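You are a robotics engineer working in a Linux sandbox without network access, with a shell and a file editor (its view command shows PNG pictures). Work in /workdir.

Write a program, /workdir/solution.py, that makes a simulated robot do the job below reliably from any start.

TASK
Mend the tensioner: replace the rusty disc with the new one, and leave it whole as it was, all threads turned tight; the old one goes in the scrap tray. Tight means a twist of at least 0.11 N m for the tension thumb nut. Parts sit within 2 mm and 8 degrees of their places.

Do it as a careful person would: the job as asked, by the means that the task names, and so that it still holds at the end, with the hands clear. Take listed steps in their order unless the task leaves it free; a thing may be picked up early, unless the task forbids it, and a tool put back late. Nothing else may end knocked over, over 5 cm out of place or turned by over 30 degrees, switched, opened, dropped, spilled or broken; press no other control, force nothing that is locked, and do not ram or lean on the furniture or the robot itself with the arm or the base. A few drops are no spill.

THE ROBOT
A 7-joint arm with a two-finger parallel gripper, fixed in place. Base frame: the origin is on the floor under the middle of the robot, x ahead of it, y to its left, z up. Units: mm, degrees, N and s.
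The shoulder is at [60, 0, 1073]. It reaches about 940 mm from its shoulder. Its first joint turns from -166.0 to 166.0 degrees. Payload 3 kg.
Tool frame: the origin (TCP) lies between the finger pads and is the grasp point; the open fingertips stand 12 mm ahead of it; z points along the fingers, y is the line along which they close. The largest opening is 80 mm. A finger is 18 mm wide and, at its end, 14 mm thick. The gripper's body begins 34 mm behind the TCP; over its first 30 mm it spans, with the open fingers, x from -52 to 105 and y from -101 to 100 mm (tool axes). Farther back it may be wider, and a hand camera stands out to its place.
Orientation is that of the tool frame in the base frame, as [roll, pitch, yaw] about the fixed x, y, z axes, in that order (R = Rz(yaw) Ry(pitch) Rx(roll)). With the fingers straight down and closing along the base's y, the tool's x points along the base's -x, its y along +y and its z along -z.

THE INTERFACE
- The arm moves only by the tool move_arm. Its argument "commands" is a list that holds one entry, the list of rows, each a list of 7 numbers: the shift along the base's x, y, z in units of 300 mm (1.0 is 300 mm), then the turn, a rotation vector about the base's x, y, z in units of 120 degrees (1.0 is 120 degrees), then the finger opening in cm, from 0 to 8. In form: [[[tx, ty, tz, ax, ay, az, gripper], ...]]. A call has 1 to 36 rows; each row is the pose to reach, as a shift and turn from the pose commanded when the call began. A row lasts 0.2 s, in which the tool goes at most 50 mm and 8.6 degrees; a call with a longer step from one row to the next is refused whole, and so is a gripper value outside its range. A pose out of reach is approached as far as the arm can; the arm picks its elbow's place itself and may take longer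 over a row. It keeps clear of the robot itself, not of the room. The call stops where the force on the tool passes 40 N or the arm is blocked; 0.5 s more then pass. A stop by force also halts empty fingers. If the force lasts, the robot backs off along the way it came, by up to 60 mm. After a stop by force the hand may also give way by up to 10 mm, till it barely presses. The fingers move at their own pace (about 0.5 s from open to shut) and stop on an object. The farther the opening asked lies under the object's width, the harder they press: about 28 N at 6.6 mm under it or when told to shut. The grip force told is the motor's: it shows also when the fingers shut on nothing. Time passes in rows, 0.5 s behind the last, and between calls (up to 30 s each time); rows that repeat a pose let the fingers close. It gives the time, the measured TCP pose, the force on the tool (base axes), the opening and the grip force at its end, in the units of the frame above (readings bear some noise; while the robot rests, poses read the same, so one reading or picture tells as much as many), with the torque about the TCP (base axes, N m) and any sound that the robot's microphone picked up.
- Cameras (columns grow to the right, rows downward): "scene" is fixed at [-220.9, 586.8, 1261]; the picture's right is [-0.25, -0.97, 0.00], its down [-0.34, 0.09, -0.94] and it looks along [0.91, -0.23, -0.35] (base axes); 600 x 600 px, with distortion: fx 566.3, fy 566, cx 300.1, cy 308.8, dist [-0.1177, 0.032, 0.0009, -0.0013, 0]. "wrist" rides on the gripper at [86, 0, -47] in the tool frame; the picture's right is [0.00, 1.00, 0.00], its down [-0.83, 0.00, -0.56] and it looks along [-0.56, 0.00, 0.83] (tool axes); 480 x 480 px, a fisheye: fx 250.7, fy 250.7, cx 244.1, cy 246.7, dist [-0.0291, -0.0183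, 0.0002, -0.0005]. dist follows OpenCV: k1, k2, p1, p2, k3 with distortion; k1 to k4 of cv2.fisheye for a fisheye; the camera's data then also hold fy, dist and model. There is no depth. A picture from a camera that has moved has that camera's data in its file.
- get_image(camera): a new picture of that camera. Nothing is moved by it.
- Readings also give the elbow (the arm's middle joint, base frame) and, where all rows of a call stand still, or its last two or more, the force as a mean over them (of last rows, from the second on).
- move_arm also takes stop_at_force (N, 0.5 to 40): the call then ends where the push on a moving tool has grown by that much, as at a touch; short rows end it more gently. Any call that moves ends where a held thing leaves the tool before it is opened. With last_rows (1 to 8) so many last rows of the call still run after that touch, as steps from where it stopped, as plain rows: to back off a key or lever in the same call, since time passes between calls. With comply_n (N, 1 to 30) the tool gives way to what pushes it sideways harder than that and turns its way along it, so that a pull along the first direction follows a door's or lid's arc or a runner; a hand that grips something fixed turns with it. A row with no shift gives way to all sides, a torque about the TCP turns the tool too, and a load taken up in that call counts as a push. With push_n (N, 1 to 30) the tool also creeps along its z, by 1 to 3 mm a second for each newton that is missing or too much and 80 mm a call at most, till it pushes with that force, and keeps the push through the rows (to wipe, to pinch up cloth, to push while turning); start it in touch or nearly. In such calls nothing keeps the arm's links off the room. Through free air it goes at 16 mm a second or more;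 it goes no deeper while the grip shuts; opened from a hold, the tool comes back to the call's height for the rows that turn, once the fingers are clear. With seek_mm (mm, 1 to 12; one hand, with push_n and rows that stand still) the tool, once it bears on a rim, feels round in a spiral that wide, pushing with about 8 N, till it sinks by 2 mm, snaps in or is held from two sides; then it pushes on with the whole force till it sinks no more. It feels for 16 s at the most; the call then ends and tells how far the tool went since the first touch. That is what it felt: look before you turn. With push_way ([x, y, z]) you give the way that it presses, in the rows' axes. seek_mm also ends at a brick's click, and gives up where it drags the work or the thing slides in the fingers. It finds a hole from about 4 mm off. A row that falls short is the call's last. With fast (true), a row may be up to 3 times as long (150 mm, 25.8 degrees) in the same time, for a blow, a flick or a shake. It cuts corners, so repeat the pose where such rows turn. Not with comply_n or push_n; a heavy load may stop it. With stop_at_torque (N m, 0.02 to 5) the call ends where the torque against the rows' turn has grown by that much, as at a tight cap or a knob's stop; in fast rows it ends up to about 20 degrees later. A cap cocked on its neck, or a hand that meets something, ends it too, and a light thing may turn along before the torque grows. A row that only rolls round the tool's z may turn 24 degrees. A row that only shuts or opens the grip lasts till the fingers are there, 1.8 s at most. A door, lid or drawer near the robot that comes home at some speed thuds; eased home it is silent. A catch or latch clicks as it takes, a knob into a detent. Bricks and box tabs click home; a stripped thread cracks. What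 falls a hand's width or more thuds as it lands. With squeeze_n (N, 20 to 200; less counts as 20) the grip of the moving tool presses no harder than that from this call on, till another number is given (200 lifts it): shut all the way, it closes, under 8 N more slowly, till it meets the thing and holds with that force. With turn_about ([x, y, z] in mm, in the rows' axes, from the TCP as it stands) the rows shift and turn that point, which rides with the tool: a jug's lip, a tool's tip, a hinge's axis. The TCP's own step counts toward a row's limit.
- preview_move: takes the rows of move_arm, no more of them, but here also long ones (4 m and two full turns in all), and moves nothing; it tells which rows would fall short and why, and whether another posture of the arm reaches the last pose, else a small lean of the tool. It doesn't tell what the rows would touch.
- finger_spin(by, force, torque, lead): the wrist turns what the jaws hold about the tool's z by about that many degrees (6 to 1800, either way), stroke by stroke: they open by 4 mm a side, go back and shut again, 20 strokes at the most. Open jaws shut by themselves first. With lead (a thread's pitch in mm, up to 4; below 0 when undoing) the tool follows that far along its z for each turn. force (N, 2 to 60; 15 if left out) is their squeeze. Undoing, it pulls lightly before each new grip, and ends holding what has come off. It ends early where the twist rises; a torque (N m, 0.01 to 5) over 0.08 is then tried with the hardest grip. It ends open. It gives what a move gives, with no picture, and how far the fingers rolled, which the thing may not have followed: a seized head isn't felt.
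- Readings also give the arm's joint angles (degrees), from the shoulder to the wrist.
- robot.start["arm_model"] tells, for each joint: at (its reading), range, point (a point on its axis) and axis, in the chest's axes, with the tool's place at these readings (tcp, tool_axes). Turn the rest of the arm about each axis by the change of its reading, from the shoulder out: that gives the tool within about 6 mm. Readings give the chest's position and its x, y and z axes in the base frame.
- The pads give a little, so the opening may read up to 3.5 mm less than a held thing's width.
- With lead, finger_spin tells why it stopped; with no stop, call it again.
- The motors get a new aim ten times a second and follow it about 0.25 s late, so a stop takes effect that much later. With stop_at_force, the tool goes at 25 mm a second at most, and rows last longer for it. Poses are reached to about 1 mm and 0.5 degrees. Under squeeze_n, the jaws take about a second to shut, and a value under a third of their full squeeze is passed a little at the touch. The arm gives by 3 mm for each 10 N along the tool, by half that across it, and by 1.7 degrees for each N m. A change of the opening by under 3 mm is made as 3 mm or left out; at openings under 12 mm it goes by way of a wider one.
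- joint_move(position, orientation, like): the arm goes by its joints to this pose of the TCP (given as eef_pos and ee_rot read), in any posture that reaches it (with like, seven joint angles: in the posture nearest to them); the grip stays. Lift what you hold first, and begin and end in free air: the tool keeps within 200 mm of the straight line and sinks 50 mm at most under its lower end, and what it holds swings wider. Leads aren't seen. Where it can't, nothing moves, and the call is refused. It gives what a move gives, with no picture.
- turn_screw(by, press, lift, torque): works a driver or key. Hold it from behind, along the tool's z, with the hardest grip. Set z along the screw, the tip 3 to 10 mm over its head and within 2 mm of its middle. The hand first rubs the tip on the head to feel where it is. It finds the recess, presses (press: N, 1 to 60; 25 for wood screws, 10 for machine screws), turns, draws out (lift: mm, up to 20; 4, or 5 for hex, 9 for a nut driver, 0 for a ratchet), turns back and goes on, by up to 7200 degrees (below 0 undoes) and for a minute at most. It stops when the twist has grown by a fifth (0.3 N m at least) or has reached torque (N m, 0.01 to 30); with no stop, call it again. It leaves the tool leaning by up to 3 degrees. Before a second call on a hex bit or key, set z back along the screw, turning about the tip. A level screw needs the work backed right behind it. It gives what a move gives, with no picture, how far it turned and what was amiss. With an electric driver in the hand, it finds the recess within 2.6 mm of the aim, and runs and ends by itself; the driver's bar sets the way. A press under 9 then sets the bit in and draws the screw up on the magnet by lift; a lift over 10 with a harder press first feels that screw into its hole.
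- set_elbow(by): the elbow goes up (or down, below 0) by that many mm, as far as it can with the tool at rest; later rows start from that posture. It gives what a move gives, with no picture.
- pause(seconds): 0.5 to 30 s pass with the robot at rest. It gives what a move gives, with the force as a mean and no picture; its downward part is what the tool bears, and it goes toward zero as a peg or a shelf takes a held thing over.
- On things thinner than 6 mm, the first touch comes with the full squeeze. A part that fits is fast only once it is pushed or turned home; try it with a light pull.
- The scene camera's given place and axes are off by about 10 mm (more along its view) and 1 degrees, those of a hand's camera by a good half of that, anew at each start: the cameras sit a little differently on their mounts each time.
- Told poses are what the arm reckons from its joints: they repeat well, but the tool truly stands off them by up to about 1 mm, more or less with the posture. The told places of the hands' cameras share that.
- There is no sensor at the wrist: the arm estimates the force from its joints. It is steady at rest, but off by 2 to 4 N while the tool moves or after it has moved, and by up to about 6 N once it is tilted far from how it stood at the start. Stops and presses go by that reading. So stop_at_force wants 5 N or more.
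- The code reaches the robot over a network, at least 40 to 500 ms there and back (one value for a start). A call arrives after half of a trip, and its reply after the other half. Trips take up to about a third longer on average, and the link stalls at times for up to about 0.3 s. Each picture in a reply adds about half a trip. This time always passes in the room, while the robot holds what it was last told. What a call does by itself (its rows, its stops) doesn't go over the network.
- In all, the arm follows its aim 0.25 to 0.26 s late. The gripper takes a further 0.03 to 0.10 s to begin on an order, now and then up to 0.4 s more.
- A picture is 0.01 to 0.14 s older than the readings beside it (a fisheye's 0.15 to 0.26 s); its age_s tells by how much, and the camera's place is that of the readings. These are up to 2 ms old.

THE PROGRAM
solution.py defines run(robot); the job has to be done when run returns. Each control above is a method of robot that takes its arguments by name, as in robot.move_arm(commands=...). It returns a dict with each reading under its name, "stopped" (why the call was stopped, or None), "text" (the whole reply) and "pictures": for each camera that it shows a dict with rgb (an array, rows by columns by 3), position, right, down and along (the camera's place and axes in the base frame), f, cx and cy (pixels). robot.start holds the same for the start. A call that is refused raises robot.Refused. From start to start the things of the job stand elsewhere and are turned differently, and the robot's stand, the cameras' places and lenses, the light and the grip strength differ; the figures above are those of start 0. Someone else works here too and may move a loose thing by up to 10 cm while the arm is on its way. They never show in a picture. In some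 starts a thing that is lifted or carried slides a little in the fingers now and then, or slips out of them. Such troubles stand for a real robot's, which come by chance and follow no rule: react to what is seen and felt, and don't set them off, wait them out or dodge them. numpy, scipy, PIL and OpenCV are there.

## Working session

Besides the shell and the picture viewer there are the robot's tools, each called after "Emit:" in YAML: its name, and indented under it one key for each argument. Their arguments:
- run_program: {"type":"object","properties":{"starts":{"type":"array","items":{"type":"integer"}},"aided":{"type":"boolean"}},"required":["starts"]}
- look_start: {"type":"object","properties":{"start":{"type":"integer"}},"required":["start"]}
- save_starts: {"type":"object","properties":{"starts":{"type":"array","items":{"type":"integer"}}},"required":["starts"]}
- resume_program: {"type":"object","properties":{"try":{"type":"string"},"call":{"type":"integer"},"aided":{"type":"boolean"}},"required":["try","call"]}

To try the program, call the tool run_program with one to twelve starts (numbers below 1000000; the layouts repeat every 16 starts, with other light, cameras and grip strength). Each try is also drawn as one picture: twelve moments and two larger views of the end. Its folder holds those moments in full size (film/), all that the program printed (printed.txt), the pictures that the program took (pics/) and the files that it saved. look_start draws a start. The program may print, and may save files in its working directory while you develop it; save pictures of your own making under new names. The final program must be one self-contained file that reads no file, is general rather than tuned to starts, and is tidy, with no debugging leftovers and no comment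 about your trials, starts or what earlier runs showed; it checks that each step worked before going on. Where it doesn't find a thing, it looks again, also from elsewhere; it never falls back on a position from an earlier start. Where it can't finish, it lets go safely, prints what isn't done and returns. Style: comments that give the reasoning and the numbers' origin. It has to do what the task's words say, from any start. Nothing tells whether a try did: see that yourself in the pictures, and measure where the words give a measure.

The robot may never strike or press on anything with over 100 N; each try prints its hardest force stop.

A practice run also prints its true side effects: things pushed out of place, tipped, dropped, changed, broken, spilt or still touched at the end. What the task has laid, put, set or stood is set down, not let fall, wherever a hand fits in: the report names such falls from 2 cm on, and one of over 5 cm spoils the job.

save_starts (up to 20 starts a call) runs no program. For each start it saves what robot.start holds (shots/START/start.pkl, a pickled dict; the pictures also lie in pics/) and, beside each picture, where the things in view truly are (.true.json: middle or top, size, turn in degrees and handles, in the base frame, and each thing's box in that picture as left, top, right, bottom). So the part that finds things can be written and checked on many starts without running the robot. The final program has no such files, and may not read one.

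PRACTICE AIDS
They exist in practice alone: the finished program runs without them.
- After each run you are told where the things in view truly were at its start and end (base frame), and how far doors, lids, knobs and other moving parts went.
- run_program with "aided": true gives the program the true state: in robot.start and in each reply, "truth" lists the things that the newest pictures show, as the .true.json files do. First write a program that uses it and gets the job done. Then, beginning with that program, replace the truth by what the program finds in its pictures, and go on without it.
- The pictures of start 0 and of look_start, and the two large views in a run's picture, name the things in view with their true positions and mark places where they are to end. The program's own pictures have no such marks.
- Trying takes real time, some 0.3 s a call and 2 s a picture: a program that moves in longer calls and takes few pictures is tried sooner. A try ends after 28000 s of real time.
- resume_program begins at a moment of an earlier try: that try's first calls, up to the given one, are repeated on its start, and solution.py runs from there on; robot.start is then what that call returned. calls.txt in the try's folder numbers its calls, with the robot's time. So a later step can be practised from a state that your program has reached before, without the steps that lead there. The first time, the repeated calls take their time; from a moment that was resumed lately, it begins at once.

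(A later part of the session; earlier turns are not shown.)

View /workdir/view/a.png

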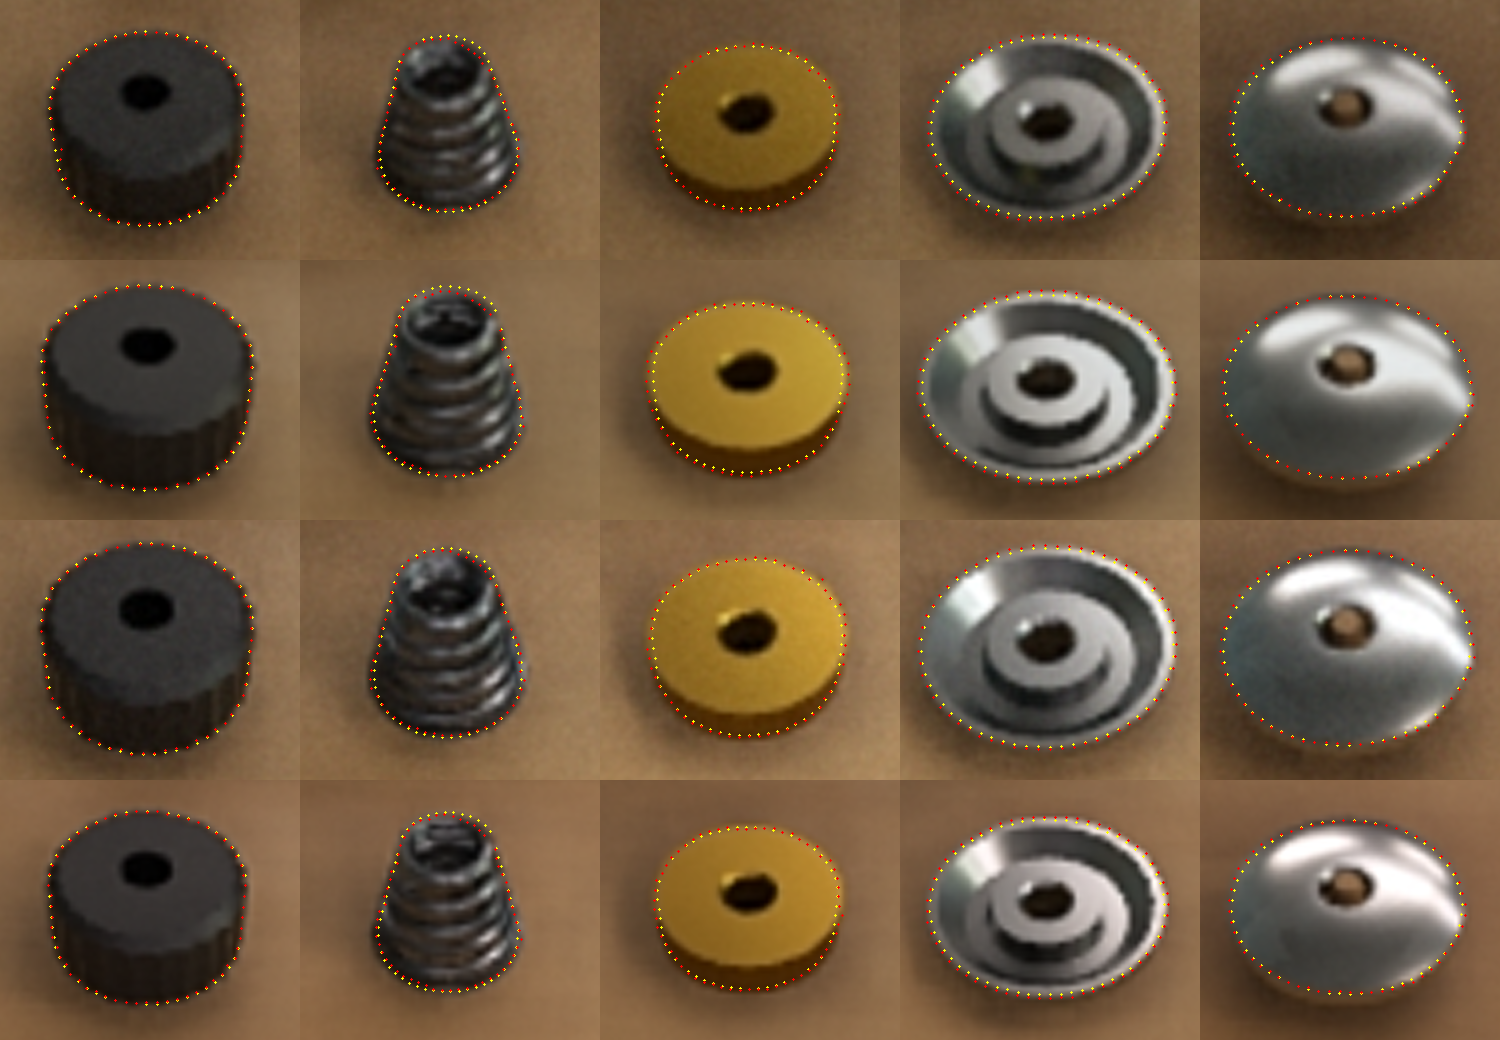

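```bash
cd /workdir && ls && ls dev tools runs | head -100 && wc -l dev/core.py
```

```text
dev
pics
runs
shots
solution.py
start0
tools
view
dev:
cal.pkl
cal.py
core.py
t1.py
t2.py
t3.py
t4.py
t5.py
t6.py
t7.py
t8.py
t9.py
v0.py

runs:
002_start0
003_start0
004_start0
005_start0
006_start0
007_start0
008_start0
009_start0
010_start0
011_start0
012_start0
013_start10
013_start3
013_start5
013_start8
014_start1
014_start11
014_start12
014_start13
014_start14
014_start15
014_start2
014_start4
014_start5
014_start6
014_start7
014_start9

tools:
aided.py
base.py
cam.py
crops.py
exp1.py
exp2.py
exp3.py
exp4.py
exp5.py
exp6.py
exp7.py
sheet.py
891 dev/core.py
```

```bash
cd /workdir && sed -n 1,420p dev/core.py
```

```text
"""Mend the thread tensioner: swap its rusty disc for the new one.

From the foot up, the post carries the rusty disc, a good disc, the release
washer, the spring and the thumb nut.  The nut is spun off, the good parts are
set aside on the bench, the rusty disc is laid in the scrap tray, and the stack
is rebuilt on the new disc and tightened.

Things are found by fitting their outlines to the hand camera's pictures.  That
camera's mount is off by up to 15 mm, so it is first calibrated on the tensioner.
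Units: mm, degrees, N.  A pose is (x, y, z of the thing's foot, yaw).
"""
from dataclasses import dataclass

import cv2
import numpy as np
from scipy.ndimage import distance_transform_edt, gaussian_filter1d
from scipy.optimize import least_squares
from scipy.spatial import ConvexHull
from scipy.spatial.transform import Rotation

UP = np.array([0.0, 0.0, 1.0])

# The robot, from its description.
SHOULDER = np.array([60.0, 0.0, 1073.0])
FINGERTIP = 12.0                # ahead of the TCP
FINGER = np.array([18.0, 14.0])  # width and thickness
# Footprint of the hand's body in tool axes: the palm, and the camera beside it.
HAND = np.array([(x, y, 0.0) for x in np.linspace(-52, 108, 12) for y in np.linspace(-101, 101, 15)
                 if x < 40 or abs(y) < 32])
TOUCH = 7.0                     # N; the force estimate wanders by up to 5 N

# Heights above the bench, measured on the tensioner and its surroundings.
BENCH = 820.0                   # above the floor; nominal, until the nut has been touched
POST_TIP = 107.0
NUT_TOP = 111.0
THREAD_START = 102.0            # the nut's foot, where its thread takes hold
PITCH = 1.0
TRAY_FLOOR = 4.0
LEVELS = np.array([0.0, 12.0, 20.0, 24.5])  # bench, pegboard, a peg's collar, the block's base
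CRUISE = 140.0                  # for the TCP: a held part clears the post by 15 mm
SURVEY = 335.0                  # for the TCP: the fingers clear the standing leaflet by 55 mm
TRAY_INSIDE = np.array([104.0, 84.0])

# Colours as (log R/G, log B/G), which shade leaves alone.  All but the first are
# differences from the bench's wood, so a camera's colour cast drops out, too.
WOOD_TONE = np.array([0.25, -0.37])
WOOD, GREEN, RED = (0.0, 0.0), (-0.72, 0.2), (0.7, 0.35)
GREY, YELLOW, RUST = (-0.23, 0.34), (0.0, -0.6), (0.3, 0.02)
PALETTE = [WOOD, GREEN, RED, GREY, YELLOW, RUST]

TRIES = 4


class Stuck(Exception):
    """The job can't go on."""


class Slipped(Exception):
    """The part has left the jaws."""


# ---------------------------------------------------------------- shapes

def unit(vectors):
    return vectors / np.maximum(np.linalg.norm(vectors, axis=-1, keepdims=True), 1e-9)


def apart(a, b):
    """Distance as seen from above."""
    return np.linalg.norm(a[..., :2] - b[..., :2], axis=-1)


def wrapped(angle, period=360.0):
    return (angle + period / 2) % period - period / 2


def spun(points, yaw):
    c, s = np.cos(np.radians(yaw)), np.sin(np.radians(yaw))
    return points @ np.array([[c, s, 0], [-s, c, 0], [0, 0, 1]])


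def placed(points, pose):
    return spun(points, pose[3]) + pose[:3]


def turned(*profile):
    """Points of a round thing, from pairs of radius and height."""
    a = np.linspace(0, 2 * np.pi, 48, endpoint=False)
    return np.concatenate([np.c_[r * np.cos(a), r * np.sin(a), np.full(48, z)] for r, z in profile])


def slab(length, width, *profile):
    """Points of a box with round corners, from pairs of corner radius and height."""
    points = turned(*profile)
    core = np.array([length, width, 0]) / 2 - max(r for r, _ in profile) * (1 - UP)
    return points + np.sign(spun(points, 1)) * core


@dataclass(eq=False)
class Shape:
    """How a convex thing looks."""
    points: np.ndarray
    colour: tuple
    dark: float = 0.0           # how much its being darker than its surroundings counts
    lowest: float = -np.inf     # its outline is too faint to use below this height


@dataclass(eq=False)
class Part:
    name: str
    shape: Shape
    width: float                # as the jaws read it
    seat: float                 # its foot in the stack, above the bench
    bite: float                 # fingertips above its foot, so that they miss the part below


BLOCK = Shape(slab(90, 80, (3, 0), (3, 21.5), (2.6, 23), (1.5, 24.1), (0.1, 24.5)), GREEN, lowest=20)
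TRAY = Shape(slab(110, 90, (8, 0), (8, 25)), RED, lowest=20)
DOME_UP = turned((16.1, 1.5), (9, 5))

NUT = Part('thumb nut', Shape(turned((12.7, 3), (12.7, 13.3), (11, 15)), GREY, 0.6), 24.4, 96, 1.5)
SPRING = Part('spring', Shape(turned((9.5, 0), (9.5, 1.5), (5.7, 18)), GREY, 0.2), 18.5, 78, 1.0)
WASHER = Part('washer', Shape(turned((12.1, 0), (12.1, 6)), YELLOW), 22.4, 72, 1.0)
DISC = Part('good disc', Shape(turned((16.3, 5)), GREY), 29.6, 67, 0.7)
RUSTY = Part('rusty disc', Shape(DOME_UP, RUST, 0.3), 29.6, 62, -0.3)
NEW = Part('new disc', Shape(DOME_UP, GREY), 29.6, 62, -0.3)
NUT_ON_POST = Shape(NUT.shape.points + NUT.seat * UP, GREY, 0.6)


# ---------------------------------------------------------------- seeing

class View:
    """A picture and its camera.  Its tones are the two colour ratios, and log R for brightness."""

    def __init__(self, picture, wood=WOOD_TONE, mount=np.zeros(6)):
        self.camera = picture
        smooth = cv2.GaussianBlur(picture['rgb'].astype(np.float32), (0, 0), 0.6)
        r, g, b = cv2.split(np.log(smooth + 6))     # the offset keeps the grain of black areas down
        self.tones = np.dstack([r - g - wood[0], b - g - wood[1], r]).astype(np.float32)
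        self.fisheye = picture.get('model') == 'fisheye'
        self.remount(mount)

    def remount(self, mount):
        """Correct the told place by a shift and a turn in the camera's own axes."""
        told = np.array([self.camera[axis] for axis in ('right', 'down', 'along')])
        self.eye = self.camera['position'] + mount[:3] @ told
        self.axes = cv2.Rodrigues(np.radians(mount[3:]))[0] @ told

    def project(self, points):
        camera, k = self.camera, self.camera['dist']
        x, y, z = np.moveaxis((points - self.eye) @ self.axes.T, -1, 0)
        off_axis = np.maximum(np.hypot(x, y), 1e-9)
        if self.fisheye:
            angle = np.arctan2(off_axis, z)
            scale = angle * np.polyval([k[3], k[2], k[1], k[0], 1], angle ** 2) / off_axis
        else:                   # only for rough searches, so the tangential terms don't matter
            slope = off_axis / np.maximum(z, 1e-3)
            scale = slope * np.polyval([k[1], k[0], 1], np.minimum(slope, 1) ** 2) / off_axis
        return np.stack([camera['f'] * x * scale + camera['cx'], camera['fy'] * y * scale + camera['cy']], -1)

    def read(self, pixels):
        u, v = np.moveaxis(np.clip(pixels, -9, 9999).astype(np.float32), -1, 0)
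        return cv2.remap(self.tones, np.atleast_2d(u), np.atleast_2d(v), cv2.INTER_LINEAR).reshape(*u.shape, 3)

    def shows(self, pixels):
        inside = np.all((pixels >= 0) & (pixels <= np.array(self.tones.shape[1::-1]) - 1), axis=-1)
        if self.fisheye:        # the lens's circle ends at 1 rad, and the hand fills the picture's lower end
            ray = (pixels - [self.camera['cx'], self.camera['cy']]) / self.camera['f']
            inside &= (np.linalg.norm(ray, axis=-1) < 1) & (ray[..., 1] < 0.17)
        return inside

    def outline(self, shape, pose, count):
        """Evenly spread points of the shape that lie on its outline from here."""
        rays = placed(shape.points, pose) - self.eye
        ahead = unit(rays.mean(0))
        across = unit(np.cross(ahead, self.axes[1]))
        flat = np.c_[rays @ across, rays @ np.cross(ahead, across)] / (rays @ ahead)[:, None]
        corners = ConvexHull(flat).vertices
        loop = np.r_[corners, corners[0]]
        run = np.r_[0, np.cumsum(np.linalg.norm(np.diff(flat[loop], axis=0), axis=1))]
        stations = np.linspace(0, run[-1], count, endpoint=False)
        return np.stack([np.interp(stations, run, c) for c in shape.points[loop].T], -1)

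    def edges(self, shape, pose, reach):
        """Search `reach` pixels across the outline for the step from the shape's colour to what is behind it.

        Returns the outline's points, the pixels found, the outward normals, and how many points were tried.
        """
        points = self.outline(shape, pose, 72)
        pixels = self.project(placed(points, pose))
        normals = unit(np.roll(pixels, -1, 0) - np.roll(pixels, 1, 0))[:, ::-1] * [1, -1]
        normals *= np.sign(np.sum(normals * (pixels - pixels.mean(0))))
        offsets = np.arange(-reach - 2, reach + 2.1, 0.2)
        profiles = self.read(pixels[:, None] + offsets[:, None] * normals[:, None])
        behind = profiles[:, -6:, :2].mean(1)
        contrast = unit(np.c_[shape.colour - behind, np.full(len(points), -shape.dark)])
        likeness = np.einsum('nsk,nk->ns', profiles, contrast)
        fall = -5 * gaussian_filter1d(likeness, 3, axis=1, order=1)[:, 10:-10]      # per pixel
        steepest = fall.argmax(1)
        tried = points[:, 2] > shape.lowest
        # True edges fall by 0.1 to 0.3 a pixel, the grain of the picture by under 0.04.
        good = tried & (fall.max(1) > 0.05) & (steepest > 0) & (steepest < fall.shape[1] - 1)
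        found = pixels + offsets[10 + steepest, None] * normals
        return points[good], found[good], normals[good], tried.sum()


def fit(views, shapes, pose, loose, mount=None, reaches=(9, 5, 2.5)):
    """Move the shapes' common pose till their outlines lie on the edges in all views.

    `loose` marks the pose's entries that may change.  Given a `mount`, the camera's is fitted as well.
    Returns the pose, the mount and the share of the outline that matches in the worst view.
    """
    state = np.r_[pose, np.zeros(6) if mount is None else mount]
    free = np.r_[loose, [mount is not None] * 6].astype(bool)

    def misses(matches):
        return [np.sum((view.project(placed(points, state[:4])) - found) * normals, 1)
                for view, points, found, normals, _ in matches]

    def residuals(values, matches):
        state[free] = values
        if mount is not None:
            for view in views:
                view.remount(state[4:])
        # The mount's usual error, 10 mm and 1 degree, holds what the views leave open.
        return np.concatenate(misses(matches) + [state[4:7] / 20, state[7:] / 2])

    for reach in reaches:
        residuals(state[free], [])
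        matches = [(view, *view.edges(shape, state[:4], reach)) for view in views for shape in shapes]
        best = least_squares(residuals, state[free], loss='cauchy', f_scale=reach / 4, max_nfev=12, args=(matches,))
        residuals(best.x, [])
    shares = [np.sum(np.abs(miss) < 1.2) / max(match[4], 1) for miss, match in zip(misses(matches), matches)]
    return state[:4], state[4:], np.reshape(shares, (len(views), -1)).mean(1).min()


class Plan:
    """A view redrawn from straight above, on the level plane through `pose` and along its axes."""

    def __init__(self, view, pose, half=440, cell=2.0):
        self.pose, self.half, self.cell = np.array(pose), half, cell
        x, y = np.meshgrid(*[np.arange(-half, half + cell / 2, cell)] * 2)
        self.points = placed(np.dstack([x, y, 0 * x]), self.pose)
        pixels = view.project(self.points)
        self.seen = view.shows(pixels)
        self.tones = view.read(pixels)[..., :2]
        self.nearest = np.linalg.norm(self.tones[:, :, None] - np.array(PALETTE), axis=-1).argmin(-1)

    def having(self, colour):
        return self.seen & (self.nearest == PALETTE.index(colour))

    def morphed(self, mask, operation, size):
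        kernel = np.ones((2 * int(size / self.cell / 2) + 1,) * 2, np.uint8)
        return cv2.morphologyEx(mask.astype(np.uint8), operation, kernel) > 0

    def patches(self, colour, least, most):
        """Patches of a colour and area, as (pose of the box around it, share of wood in its surroundings)."""
        mask = self.morphed(self.having(colour), cv2.MORPH_OPEN, 6)     # drops the fringes between other colours
        count, labels, stats, _ = cv2.connectedComponentsWithStats(mask.astype(np.uint8))
        found = []
        for label in range(1, count):
            if least < stats[label, cv2.CC_STAT_AREA] * self.cell ** 2 < most:
                patch = labels == label
                middle, sides, yaw = cv2.minAreaRect(self.points[patch][:, :2].astype(np.float32))
                around = self.morphed(patch, cv2.MORPH_DILATE, 50) & ~patch
                pose = np.r_[middle, self.pose[2], yaw + 90 * (sides[1] > sides[0])]
                found.append((pose, self.having(WOOD)[around].mean()))
        return found

    def gaps(self, mask):
        """Distance to the mask, below zero inside it."""
        return (distance_transform_edt(~mask) - distance_transform_edt(mask)) * self.cell

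    def value(self, layer, points):
        cells = (spun(points - self.pose[:3], -self.pose[3])[..., :2] + self.half) / self.cell
        cells = np.clip(np.round(cells).astype(int), 0, len(layer) - 1)
        return layer[cells[..., 1], cells[..., 0]]

    def bare(self):
        """Plain bench.  The pegboard is wooden, too, but 0.1 deeper in colour."""
        tones = cv2.GaussianBlur(self.tones, (0, 0), 4 / self.cell)
        return self.having(WOOD) & (tones @ [0.5, -0.87] < 0.055)

    def tall(self, tray):
        """What the hand's body must stay away from: the post, and big things on the bench but block and tray."""
        _, labels, stats, _ = cv2.connectedComponentsWithStats(self.having(WOOD).astype(np.uint8))
        wood = (labels == 1 + stats[1:, cv2.CC_STAT_AREA].argmax()).astype(np.uint8)
        bench = cv2.fillConvexPoly(0 * wood, cv2.convexHull(cv2.findNonZero(wood)), 1) > 0
        low = self.having(WOOD) | (self.having(GREEN) & (apart(self.points, self.pose) < 90))
        if tray is not None:
            low |= self.having(RED) & (apart(self.points, tray) < 100)
        return self.morphed(bench & ~low, cv2.MORPH_OPEN, 50) | (apart(self.points, self.pose) < 17)


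def find_box(view, shape, around, half=440):
    """Poses of the things in view that have the colour and size of the block or the tray, likeliest first."""
    top = shape.points[:, 2].max()
    plan = Plan(view, np.r_[around[:2], around[2] + top, 0], half, 3.0)
    area = np.prod(np.ptp(shape.points[:, :2], axis=0))
    patches = sorted(plan.patches(shape.colour, 0.4 * area, 3.5 * area), key=lambda patch: -patch[1])
    # The leaflet's drawings of the block have white paper around them, not wood.
    return [pose - np.r_[top * UP, 0] for pose, wood in patches if wood > 0.2]


def fit_box(view, shape, rough, mount=None):
    """Fit a box either way round, as its rough outline doesn't tell the long side from the short one."""
    fits = [fit([view], [shape], rough + [0, 0, 0, turn], [1, 1, 0, 1], mount, (14, 7, 4, 2.5)) for turn in (0, 90)]
    return max(fits, key=lambda result: result[2])


def shows_hollow(view, pose):
    """Whether a disc lies hollow side up: hub and rim then make rings (0.65 and more, the dome under 0.3)."""
    rings = turned(*[(radius, 4) for radius in np.arange(5.5, 13, 0.5)]).reshape(-1, 48, 3)
    brightness = view.read(view.project(rings + pose[:3]))[..., 2]
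    return np.median(np.abs(np.diff(brightness, 2, axis=0)).sum(0)) > 0.45


# ---------------------------------------------------------------- moving

def pointing_down(yaw):
    """At yaw 0 the tool's x, the camera's side, lies along the base's x."""
    return Rotation.from_euler('xz', [180, yaw], degrees=True)


def reach_at(height):
    """Radius that the TCP reaches, fingers down: the wrist, 207 above and 88 behind it, reaches 719."""
    return 88 + np.sqrt(719 ** 2 - (height + 207 - SHOULDER[2]) ** 2) - 6


def within_reach(point):
    shrink = min(1, reach_at(point[2]) / apart(point, SHOULDER))
    return np.r_[SHOULDER[:2] + shrink * (point - SHOULDER)[:2], point[2]]


class Arm:
    """Moves to absolute poses, and notices when a held part is gone."""

    def __init__(self, robot):
        self.robot = robot
        self.wrist_range = robot.start['arm_model']['range'][6]
        self.opening = robot.start['gripper_width']
        self.held = None
        self.note(robot.start)

    def note(self, reply, trust=1.0):
        """Take in a reply.  Rows count from the commanded pose, which isn't told, so track it as `aim`."""
        self.reply = reply
        self.position = np.array(reply['eef_pos'], float)
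        self.yaw = reply['ee_rot'][2]
        self.width = reply['gripper_width']
        facing = Rotation.from_euler('xyz', reply['ee_rot'], degrees=True)
        if trust == 1:
            self.aim, self.facing = self.position, facing
        else:
            self.aim = self.aim + trust * (self.position - self.aim)
            self.facing = Rotation.from_rotvec(trust * (facing * self.facing.inv()).as_rotvec()) * self.facing
        if self.held and self.width < self.opening + 1.5:
            self.held = None
            raise Slipped

    def send(self, rows, **options):
        rows = [[*map(float, row), self.opening / 10] for row in rows]
        return self.robot.move_arm(commands=[rows], **options)

    def turn_to(self, yaw):
        """The turn to this yaw that the last joint has room for."""
        turn = wrapped(yaw - self.yaw)
        joint = self.reply['joint angles'][6] - turn
        low, high = self.wrist_range
        return turn + 360 * (joint > high) - 360 * (joint < low)

    def move(self, *way, yaw=None, step=35.0, guarded=False):
        """Go through the points of `way`, fingers down, turning to `yaw`.  Tells whether something stopped it."""
        points = [self.aim]
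        for target in way:
            count = int(np.ceil(np.linalg.norm(target - points[-1]) / step))
            # The arm lags by a row, so a repeated row keeps it from cutting the corner.
            points += list(np.linspace(points[-1], target, count + 1)[1:]) + [target] * (not guarded)
        yaw_now = self.yaw if yaw is None else yaw - self.turn_to(yaw)
        turn = 0 if yaw is None else yaw - yaw_now
        count = max(len(points) - 1, int(np.ceil(abs(turn) / 7)), 1)
        shares = np.arange(1, count + 1) / count
        stations = np.stack([np.interp(shares, np.linspace(0, 1, len(points)), c) for c in np.transpose(points)], -1)
        # A call takes 36 rows, and its rotation vectors must stay under half a turn.
        for rows in np.array_split(np.arange(count), max(np.ceil(count / 36), np.ceil(abs(turn) / 172))):
            facings = [pointing_down(yaw_now + turn * share) for share in shares[rows]]
            turns = [(facing * self.facing.inv()).as_rotvec(degrees=True) for facing in facings]
            reply = self.send(np.c_[(stations[rows] - self.aim) / 300, np.array(turns) / 120],
                              **({'stop_at_force': TOUCH} if guarded else {}))
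            self.aim, self.facing = stations[rows[-1]], facings[-1]
            self.note(reply, 1.0 if reply['stopped'] else 0.2)
            if reply['stopped']:
                return True
        return False

    def go(self, *way, **options):
        """A move through free air."""
        if self.move(*way, **options) and self.move(way[-1] if way else self.aim, **options):
            raise Stuck(f"the arm can't get through ({self.reply['stopped']})")

    def open(self, opening):
        self.held, self.opening = None, min(opening, 80)
        # Any squeeze_n makes the jaws close gently; this one is above their full force.
        self.note(self.send(np.zeros((3, 6)), squeeze_n=60), 0.0)

    def squeeze_for(self, part):
        """7 mm under the width gives the full force, yet the jaws can't clamp the post if the part slips out."""
        return max(part.width - 7, 12.2)

    def grip(self, part):
        """Close on a part; tells whether the width is the part's."""
        self.open(self.squeeze_for(part))
        if abs(self.width - part.width) < 1.8:
            self.held = part
        return self.held is part

    def seek(self):
        """Feel round for a hole and push home."""
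        self.note(self.send(np.zeros((3, 6)), push_n=5, seek_mm=4))
```

```bash
cd /workdir && sed -n 420,900p dev/core.py
```

```text
    def spin(self, by, **options):
        """Turn the nut; returns how far the fingers rolled."""
        self.held = None
        self.note(self.robot.finger_spin(by=by, lead=PITCH * np.sign(by), **options))
        self.opening = self.width
        return abs(self.reply['fingers rolled'])

    def picture(self):
        return self.robot.get_image(camera='wrist')['pictures']['wrist']


# ---------------------------------------------------------------- the job

class Job:
    def __init__(self, robot):
        self.robot = robot
        self.arm = Arm(robot)
        self.wood, self.mount = WOOD_TONE, np.zeros(6)
        self.block = self.tray = None   # poses; the block's z is the bench's
        self.yaw = None                 # the hand's: square to the block, the camera towards the robot
        self.plan = self.to_clutter = self.to_tall = None
        self.lies = {}                  # where each part that is off the post was last seen
        self.nut_foot = NUT.seat
        self.hang = FINGERTIP           # from the TCP down to the held part's foot

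    def steps(self):
        yield 'find the tensioner', self.find_tensioner
        yield 'find the new disc and the scrap tray', self.find_supplies
        for part in NUT, SPRING, WASHER, DISC:
            yield f'take off the {part.name}', lambda part=part: self.bring(part, self.set_aside)
        yield 'lay the rusty disc in the scrap tray', self.scrap
        for part in NEW, DISC, WASHER, SPRING:
            yield f'fit the {part.name}', lambda part=part: self.bring(part, self.thread_on)
        yield 'screw the thumb nut on tight', self.screw_on

    # -- looking

    def look(self):
        return View(self.arm.picture(), self.wood, self.mount)

    def over(self, spot, height):
        return np.r_[spot[:2], self.block[2] + height]

    def ahead(self, along, left):
        """A shift in the hand's working directions: away from the robot, and to its left."""
        return spun(np.array([-along, -left, 0.0]), self.yaw)

    def rise(self, height):
        self.arm.go(np.r_[self.arm.aim[:2], max(height, self.arm.aim[2])])

    def look_down_on(self, spot, yaw):
        """A picture from above everything.  The camera leans forward, so the hand stands 60 mm short."""
        height = (BENCH if self.block is None else self.block[2]) + SURVEY
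        self.rise(height)
        self.arm.go(within_reach(np.r_[spot[:2], height] + spun(np.array([60.0, 0, 0]), yaw)), yaw=yaw)
        return self.look()

    def sight_block(self):
        """Find the block roughly: where the first pictures suggest, else all along the arm's reach."""
        views = [View(picture) for picture in self.robot.start['pictures'].values()]
        floor_plan = np.r_[SHOULDER[:2], BENCH]
        spots = [pose for view in views for pose in find_box(view, BLOCK, floor_plan, 900)
                 if 300 < apart(pose, SHOULDER) < 900]
        spots += [floor_plan + spun(np.array([650.0, 0, 0]), bearing) for bearing in (0, 35, 70, 100, -35, -70)]
        for spot in spots:
            yaw = 180 + np.degrees(np.arctan2(*(spot[:3] - SHOULDER)[1::-1]))
            view = self.look_down_on(spot, yaw)
            for rough in find_box(view, BLOCK, np.r_[spot[:2], BENCH]):
                pose, mount, match = fit_box(view, BLOCK, rough, self.mount)
                if match > 0.5:
                    self.block, self.mount = pose, mount
                    bearing = 180 + np.degrees(np.arctan2(*(pose[:3] - SHOULDER)[1::-1]))
                    self.yaw = bearing + wrapped(pose[3] - bearing, 90)
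                    around = view.read(view.project(turned((70, 0), (85, 0), (100, 0)) + pose[:3]))[:, :2]
                    wood = around[np.linalg.norm(around, axis=1) < 0.2]
                    self.wood = self.wood + (np.median(wood, axis=0) if len(wood) else 0)
                    return View(view.camera, self.wood)
        raise Stuck('no tensioner in sight')

    def find_tensioner(self):
        """Calibrate the camera on block and nut: turns about the post fix its axis, shifts the camera's aim."""
        for _ in range(TRIES):
            views = [self.sight_block()]
            for left, height, turn in ((0, 210, 0), (0, 210, 170), (0, CRUISE, 170), (0, CRUISE, 85),
                                       (0, CRUISE, -85), (70, 200, 0), (0, CRUISE, 0)):
                self.arm.go(self.over(self.block, height) + self.ahead(0, left), yaw=self.yaw + turn)
                views.append(self.look())
                self.block, self.mount, match = fit(views, [BLOCK], self.block, [1, 1, 0, 1], self.mount, (24, 10, 4))
                if match < 0.3:
                    break       # the views disagree: the block has been moved
            else:
                # Pictures can't tell a high bench from a low camera, but a touch can.
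                self.block[2] = self.touch_nut() - NUT_TOP
                self.block, self.mount, match = fit(views, [BLOCK, NUT_ON_POST], self.block, [1, 1, 0, 1],
                                                    self.mount, (6, 4, 2.5))
                if match > 0.5 and abs(self.block[2] - BENCH) < 10:
                    return
            self.block[2], self.mount = BENCH, np.zeros(6)
        raise Stuck("the pictures don't agree on the tensioner's place")

    def touch_nut(self):
        """The height of the nut's top, felt with the shut fingertips."""
        self.arm.open(0)
        self.arm.go(self.over(self.block, NUT_TOP + FINGERTIP + 12))
        self.arm.move(self.over(self.block, NUT_TOP + FINGERTIP - 12), step=1.5, guarded=True)
        top = self.arm.position[2] - FINGERTIP
        self.rise(self.block[2] + CRUISE)
        self.arm.open(NUT.width + 15)
        return top

    def refit(self, view, shape, pose):
        """The block's or the tray's pose in a new view: near the last one, or wherever else it shows."""
        if pose is not None:
            near, _, match = fit([view], [shape], pose, [1, 1, 0, 1])
            if match > 0.6:
                return near
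        for rough in find_box(view, shape, self.block):
            found, _, match = fit_box(view, shape, rough)
            if match > 0.5:
                return found
        return None

    def survey(self):
        """Map the bench afresh."""
        for along, left in (0, 0), (0, 150), (0, -150):
            view = self.look_down_on(self.block[:3] + self.ahead(along, left), self.yaw)
            block, tray = self.refit(view, BLOCK, self.block), self.refit(view, TRAY, self.tray)
            if block is not None and tray is not None:
                self.block, self.tray = block, tray
                self.plan = Plan(view, block)
                self.to_clutter = self.plan.gaps(~self.plan.bare())
                self.to_tall = self.plan.gaps(self.plan.tall(tray))
                self.arm.go(within_reach(self.over(block, SURVEY)), self.over(block, CRUISE))
                return view
        raise Stuck('the tensioner or the scrap tray is out of sight')

    def find_supplies(self):
        """Nothing is taken apart before the spare has been seen."""
        self.survey()
        self.lies[NEW] = self.block[:3]
        self.locate(NEW)

    def hover_over_post(self):
        """Come to rest right over the post.  The block stands loose, so its place is taken anew each time."""
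        for _ in range(TRIES):
            self.travel(self.block, CRUISE)
            block = self.refit(self.look(), BLOCK, self.block)
            if block is None or apart(block, self.block) > 10:
                self.survey()
                continue
            self.block = block
            if apart(block, self.arm.position) < 4:
                return
        raise Stuck("the tensioner's place can't be fixed")

    def inspect(self, part, spot):
        """Look at a spot from two heights; returns the foot of the part if it lies there."""
        if apart(spot, SHOULDER) > reach_at(self.block[2] + FINGERTIP):
            return None
        yaw, _ = self.roomiest_yaw(spot)
        self.travel(spot, CRUISE, yaw)
        views = [self.look()]
        pose, _, match = fit(views, [part.shape], np.r_[spot[:3], 0], [1, 1, 0, 0], reaches=(12, 6, 3))
        if match < 0.4:
            return None
        self.arm.go(pose[:3] + 65 * UP)
        views.append(self.look())
        pose, _, _ = fit(views, [part.shape], pose, [1, 1, 1, 0], reaches=(14, 7, 4, 2.5))
        # Two views give the height to 1 mm, enough to tell what the part rests on.
        levels = self.block[2] + (np.array([TRAY_FLOOR]) if self.in_tray(pose) else LEVELS)
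        level = levels[np.abs(levels - pose[2]).argmin()]
        if abs(level - pose[2]) < 4:
            pose[2] = level
        pose, _, match = fit(views[1:], [part.shape], pose, [1, 1, 0, 0], reaches=(6, 2.5))
        if match < 0.65:
            return None
        if part in (DISC, NEW) and shows_hollow(views[1], pose) != (part is DISC):
            return None
        return pose[:3]

    def suspects(self, part):
        """Where the part may be: its last place, then like patches in views from high up, nearest first."""
        last = self.lies[part]
        if apart(last, self.block) > 25:
            yield last
        for along, left in (0, 0), (0, 150), (0, -150), (130, 0), (0, 300):
            view = self.look_down_on(last + self.ahead(along, left), self.yaw)
            plan = Plan(view, self.block + np.r_[8 * UP, 0], cell=1.5)
            taken = [self.block] + [spot for other, spot in self.lies.items() if other is not part]
            spots = [pose for pose, _ in plan.patches(part.shape.colour, 100, 1600)
                     if min(apart(pose, other) for other in taken) > 20]
            for spot in sorted(spots, key=lambda spot: apart(spot, last)):
                spot, _, match = fit([view], [part.shape], spot, [1, 1, 0, 0], reaches=(5, 3, 2))
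                if match > 0.6:
                    self.arm.go(within_reach(self.over(self.block, SURVEY)), self.over(self.block, CRUISE))
                    yield spot[:3]
                    self.travel(self.block, CRUISE)

    def locate(self, part):
        """Find a part that is off the post, and end with the hand above it."""
        for spot in self.suspects(part):
            foot = self.inspect(part, spot)
            if foot is not None:
                self.lies[part] = foot
                return foot
        raise Stuck(f"the {part.name} isn't to be found, right side up and within reach")

    # -- planning

    def room(self, spots, yaw):
        """The least gap between the hand's body and anything tall, with the TCP at these spots."""
        return self.plan.value(self.to_tall, spots[..., None, :3] + spun(HAND, yaw)).min(-1)

    def in_tray(self, points, margin=0.0):
        local = spun(points[..., :3] - self.tray[:3], -self.tray[3])
        return np.all(np.abs(local[..., :2]) < TRAY_INSIDE / 2 - margin, axis=-1)

    def yaws(self):
        return self.yaw + np.arange(-90, 166, 15.0)

    def roomiest_yaw(self, spot):
        """The yaw that leaves the hand enough room at a spot with the least turn, and that room."""
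        yaw = max(self.yaws(), key=lambda yaw: min(self.room(spot, yaw), 15) - 0.02 * abs(yaw - self.yaw))
        return yaw, self.room(spot, yaw)

    def free_spot(self):
        """Bare bench near the tensioner, with room for the open fingers (37 mm) and the hand above them."""
        spots = self.plan.points[::4, ::4].reshape(-1, 3)
        spots = spots[(apart(spots, self.block) < 330) & (apart(spots, SHOULDER) < reach_at(self.block[2]) - 10)]
        gap = self.plan.value(self.to_clutter, spots)
        for other in self.lies.values():
            gap = np.minimum(gap, apart(spots, other) - 10)
        gap = np.minimum(gap, self.room(spots, self.yaw) + 25)
        best = np.argmax(10 * np.minimum(gap, 50) - apart(spots, self.block))
        if gap[best] < 30:
            raise Stuck('no free place on the bench')
        return self.over(spots[best], 0)

    def tray_spot(self):
        """Spot and yaw with the open fingers inside the tray and the hand clear of its neighbours."""
        half = np.array([FINGER[0] / 2, RUSTY.width / 2 + 4 + FINGER[1], 0])
        fingers = half * np.array([(1, 1, 0), (1, -1, 0), (-1, 1, 0), (-1, -1, 0)])
        shifts = np.array([(x, y, TRAY_FLOOR) for x in range(-28, 29, 4) for y in range(-20, 21, 4)], float)
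        spots = placed(shifts, self.tray)
        choices = []
        for yaw in self.yaws():
            fits = self.in_tray(spots[:, None] + spun(fingers, yaw), 6).all(1)
            fits &= apart(spots, SHOULDER) < reach_at(self.block[2] + FINGERTIP)
            score = np.minimum(self.room(spots, yaw), 25) - 0.15 * apart(spots, self.tray) - 0.02 * abs(yaw - self.yaw)
            choices += [(score[i], i, yaw) for i in np.flatnonzero(fits)]
        if not choices:
            raise Stuck('the scrap tray is out of reach')
        _, best, yaw = max(choices)
        return spots[best], yaw

    # -- handling

    def travel(self, spot, height, yaw=None):
        """Up, across and down.  The hand turns only over the post, where its sweep is known to be free."""
        yaw = self.yaw if yaw is None else yaw
        way = [self.over(self.arm.aim, CRUISE)] if self.arm.aim[2] < self.block[2] + CRUISE - 5 else []
        if abs(wrapped(yaw - self.arm.yaw)) > 10:
            if way or apart(self.arm.aim, self.block) > 5:
                self.arm.go(*way, self.over(self.block, CRUISE))
            self.arm.go(self.over(self.block, CRUISE), yaw=yaw)
            way = []
        way += [self.over(spot, CRUISE)] + [self.over(spot, height)] * (height != CRUISE)
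        self.arm.go(*way, yaw=yaw)

    def bring(self, part, deliver, yaw=None):
        """Take a part from wherever it is and deliver it, starting over if it gets away."""
        for _ in range(2 * TRIES):
            try:
                held = self.pick_up(part) if part in self.lies else self.take_off(part, yaw)
                if held and deliver(part):
                    return
            except Slipped:
                print(f'The {part.name} slipped out of the fingers.')
                if apart(self.arm.position, self.block) < 15:
                    self.lies.pop(part, None)       # most likely it is back on the post
                else:
                    self.lies[part] = self.over(self.arm.position, 0)
        raise Stuck(f"the {part.name} won't go where it should")

    def close_on(self, part, foot, bite):
        """From above the part, lower the open fingers around it and grip."""
        self.arm.move(foot + (FINGERTIP + bite) * UP, step=4, guarded=True)
        self.hang = self.arm.position[2] - foot[2]
        if self.hang < FINGERTIP + bite + 2 and self.arm.grip(part):
            return True
        self.arm.open(part.width + 15)
        return False

    def take_off(self, part, yaw=None):
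        """Lift a part off the post."""
        self.hover_over_post()
        self.arm.open(part.width + 15)
        if yaw is not None:
            self.travel(self.block, CRUISE, yaw)
        for higher in 0, 0.8:       # too deep a grip takes the wider part below
            foot = self.over(self.block, self.nut_foot if part is NUT else part.seat)
            if self.close_on(part, foot, part.bite + higher):
                break
            self.arm.go(foot + (FINGERTIP + 10) * UP)
        else:
            self.rise(self.block[2] + CRUISE)
            self.lies[part] = self.block[:3]        # not on the post, so it has fallen beside it
            return False
        if part is NUT:
            self.unscrew()
        self.arm.go(self.over(self.arm.aim, CRUISE), step=10)
        return True

    def pick_up(self, part):
        """Pick a part up from the bench, the tray or its peg."""
        self.rise(self.block[2] + 65)
        self.arm.open(part.width + 15)
        foot = self.locate(part)
        # On a peg's collar, the fingertips can reach below the part for a safer hold.
        bite = -3.0 if foot[2] - self.block[2] == LEVELS[2] else 0.7
        self.arm.go(foot + (FINGERTIP + 22) * UP)
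        if not self.close_on(part, foot, bite):
            return False
        self.arm.go(self.arm.aim + 15 * UP, step=5)     # slowly, till it is off any peg
        del self.lies[part]
        return True

    def set_down(self, part, spot):
        """From above a spot, lower the part till it bears and let go; tells whether it got there."""
        rest = spot + max(self.hang, FINGERTIP) * UP
        self.arm.go(rest + 28 * UP)
        self.arm.move(rest + 9 * UP, step=5, guarded=True)
        if not self.arm.reply['stopped']:
            self.arm.move(rest - 4 * UP, step=2, guarded=True)
        # A part that has slid in the fingers bears a few mm early; any earlier, something is in the way.
        if self.arm.position[2] > rest[2] + 9:
            self.rise(self.block[2] + CRUISE)
            return False
        self.arm.open(self.arm.width + 8)
        self.lies[part] = spot
        self.arm.go(self.arm.aim + 50 * UP, step=12)
        return True

    def set_aside(self, part):
        for _ in range(TRIES):
            spot = self.free_spot()
            self.travel(spot, 90)
            view = self.look()
            ground = view.read(view.project(turned((8, 0), (16, 0), (24, 0)) + spot))[:, :2]
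            if np.mean(np.linalg.norm(ground, axis=1) < 0.2) > 0.9 and self.set_down(part, spot):
                self.locate(part)
                return True
            self.survey()
        raise Stuck(f'no place to set the {part.name} down')

    def scrap(self):
        self.hover_over_post()
        self.survey()
        self.bring(RUSTY, self.lay_in_tray, self.tray_spot()[1])

    def lay_in_tray(self, part):
        for _ in range(TRIES):
            spot, yaw = self.tray_spot()
            self.travel(spot, 125, yaw)
            tray = self.refit(self.look(), TRAY, self.tray)
            if tray is not None and apart(tray, self.tray) < 5 and self.set_down(part, spot):
                return self.in_tray(self.locate(part), part.width / 2 - 3)
            self.travel(self.block, CRUISE)
            self.survey()
        raise Stuck(f"the {part.name} can't be laid in the tray")

    def thread_on(self, part):
        """Lower a part over the post to its seat, or the nut to the start of the thread, and let go."""
        seat = THREAD_START if part is NUT else part.seat
        # A part that has slid in the fingers bears early, but one that rests on the post's tip earlier still.
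        slack = 2.5 if part is NUT else 6.0
        for _ in range(2):
            self.hover_over_post()
            home = self.over(self.block, seat + self.hang)
            self.arm.go(self.over(self.block, POST_TIP + self.hang + 7))
            self.arm.move(home - 1.5 * UP, step=1.7, guarded=True)
            if self.arm.position[2] > home[2] + slack:
                self.arm.seek()
            if self.arm.position[2] < home[2] + slack + 1:
                self.arm.open(self.arm.width + 12)
                if part is not NUT:
                    self.arm.go(self.over(self.arm.aim, CRUISE), step=12)
                return True
            self.arm.go(self.over(self.arm.aim, CRUISE), step=10)
        self.set_aside(part)        # it sits askew in the fingers: grip it anew
        return False

    # -- the thread

    def follow_nut(self, rolled):
        """Between runs of strokes, put the open hand back on the post's axis, level with the nut."""
        self.nut_foot = np.clip(self.nut_foot + rolled / 360 * PITCH, NUT.seat, THREAD_START)
        self.arm.go(self.over(self.block, self.nut_foot + FINGERTIP + NUT.bite), step=3)

    def unscrew(self):
        """Spin the nut off and end holding it.  It has six turns; if it takes more, the fingers are slipping."""
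        for run in range(8):
            rolled = self.arm.spin(-720, force=20 if run < 4 else 45)
            if self.arm.width < NUT.width + 2:
                self.nut_foot = THREAD_START
                if not self.arm.grip(NUT):
                    self.arm.open(NUT.width + 15)
                    raise Slipped
                self.hang = self.arm.position[2] - self.block[2] - THREAD_START
                return
            self.follow_nut(rolled)
        raise Stuck("the thumb nut won't come off")

    def twist_borne(self):
        """Twist the nut a little further; the torque that goes as the jaws open is what the thread bore."""
        if not self.arm.grip(NUT):
            self.arm.open(NUT.width + 12)
            return 0.0
        self.arm.move(yaw=self.arm.yaw - 4)
        loaded = self.arm.reply['ft_torque'][2]
        self.arm.open(NUT.width + 12)
        return loaded - self.arm.reply['ft_torque'][2]

    def tighten(self):
        """Run the nut down till it bears 0.16 N m: the 0.11 asked, and the reading's noise."""
        for _ in range(8):
            rolled = self.arm.spin(720, force=20, torque=0.2)
            stopped = self.arm.reply['stopped']
            self.follow_nut(-rolled)
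            if stopped and any(self.twist_borne() > 0.16 for _ in range(3)):
                return True
        return False

    def screw_on(self):
        for _ in range(TRIES):
            self.bring(NUT, self.thread_on)
            self.nut_foot = THREAD_START
            self.follow_nut(0)
            tight = self.tighten()
            self.rise(self.block[2] + CRUISE)
            self.hover_over_post()
            # Back at its old height, the nut is square on its thread, with every part seated under it.
            top = self.touch_nut() - self.block[2]
            if tight and abs(top - NUT_TOP) < 1.5:
                return
            self.nut_foot = np.clip(top - NUT_TOP + NUT.seat, NUT.seat, THREAD_START)
        raise Stuck("the thumb nut won't seat tight")

    def withdraw(self):
        """Set down whatever is held, and take the hand clear."""
        try:
            if self.arm.held:
                self.set_aside(self.arm.held)
        except (Stuck, Slipped):
            pass
        if not self.arm.held:
            self.arm.open(max(self.arm.width, 45))
        self.arm.move(np.r_[self.arm.aim[:2], max(self.arm.aim[2], BENCH + 220)])


def run(robot):
    job = Job(robot)
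    steps = list(job.steps())
    try:
        while steps:
            steps[0][1]()
            steps.pop(0)
        print('Done: the new disc is in, the nut is tight and the rusty disc lies in the tray.')
    except (Stuck, robot.Refused) as trouble:
        print(f'Stopped: {trouble}.  Not done: ' + '; '.join(name for name, _ in steps) + '.')
    job.withdraw()
```

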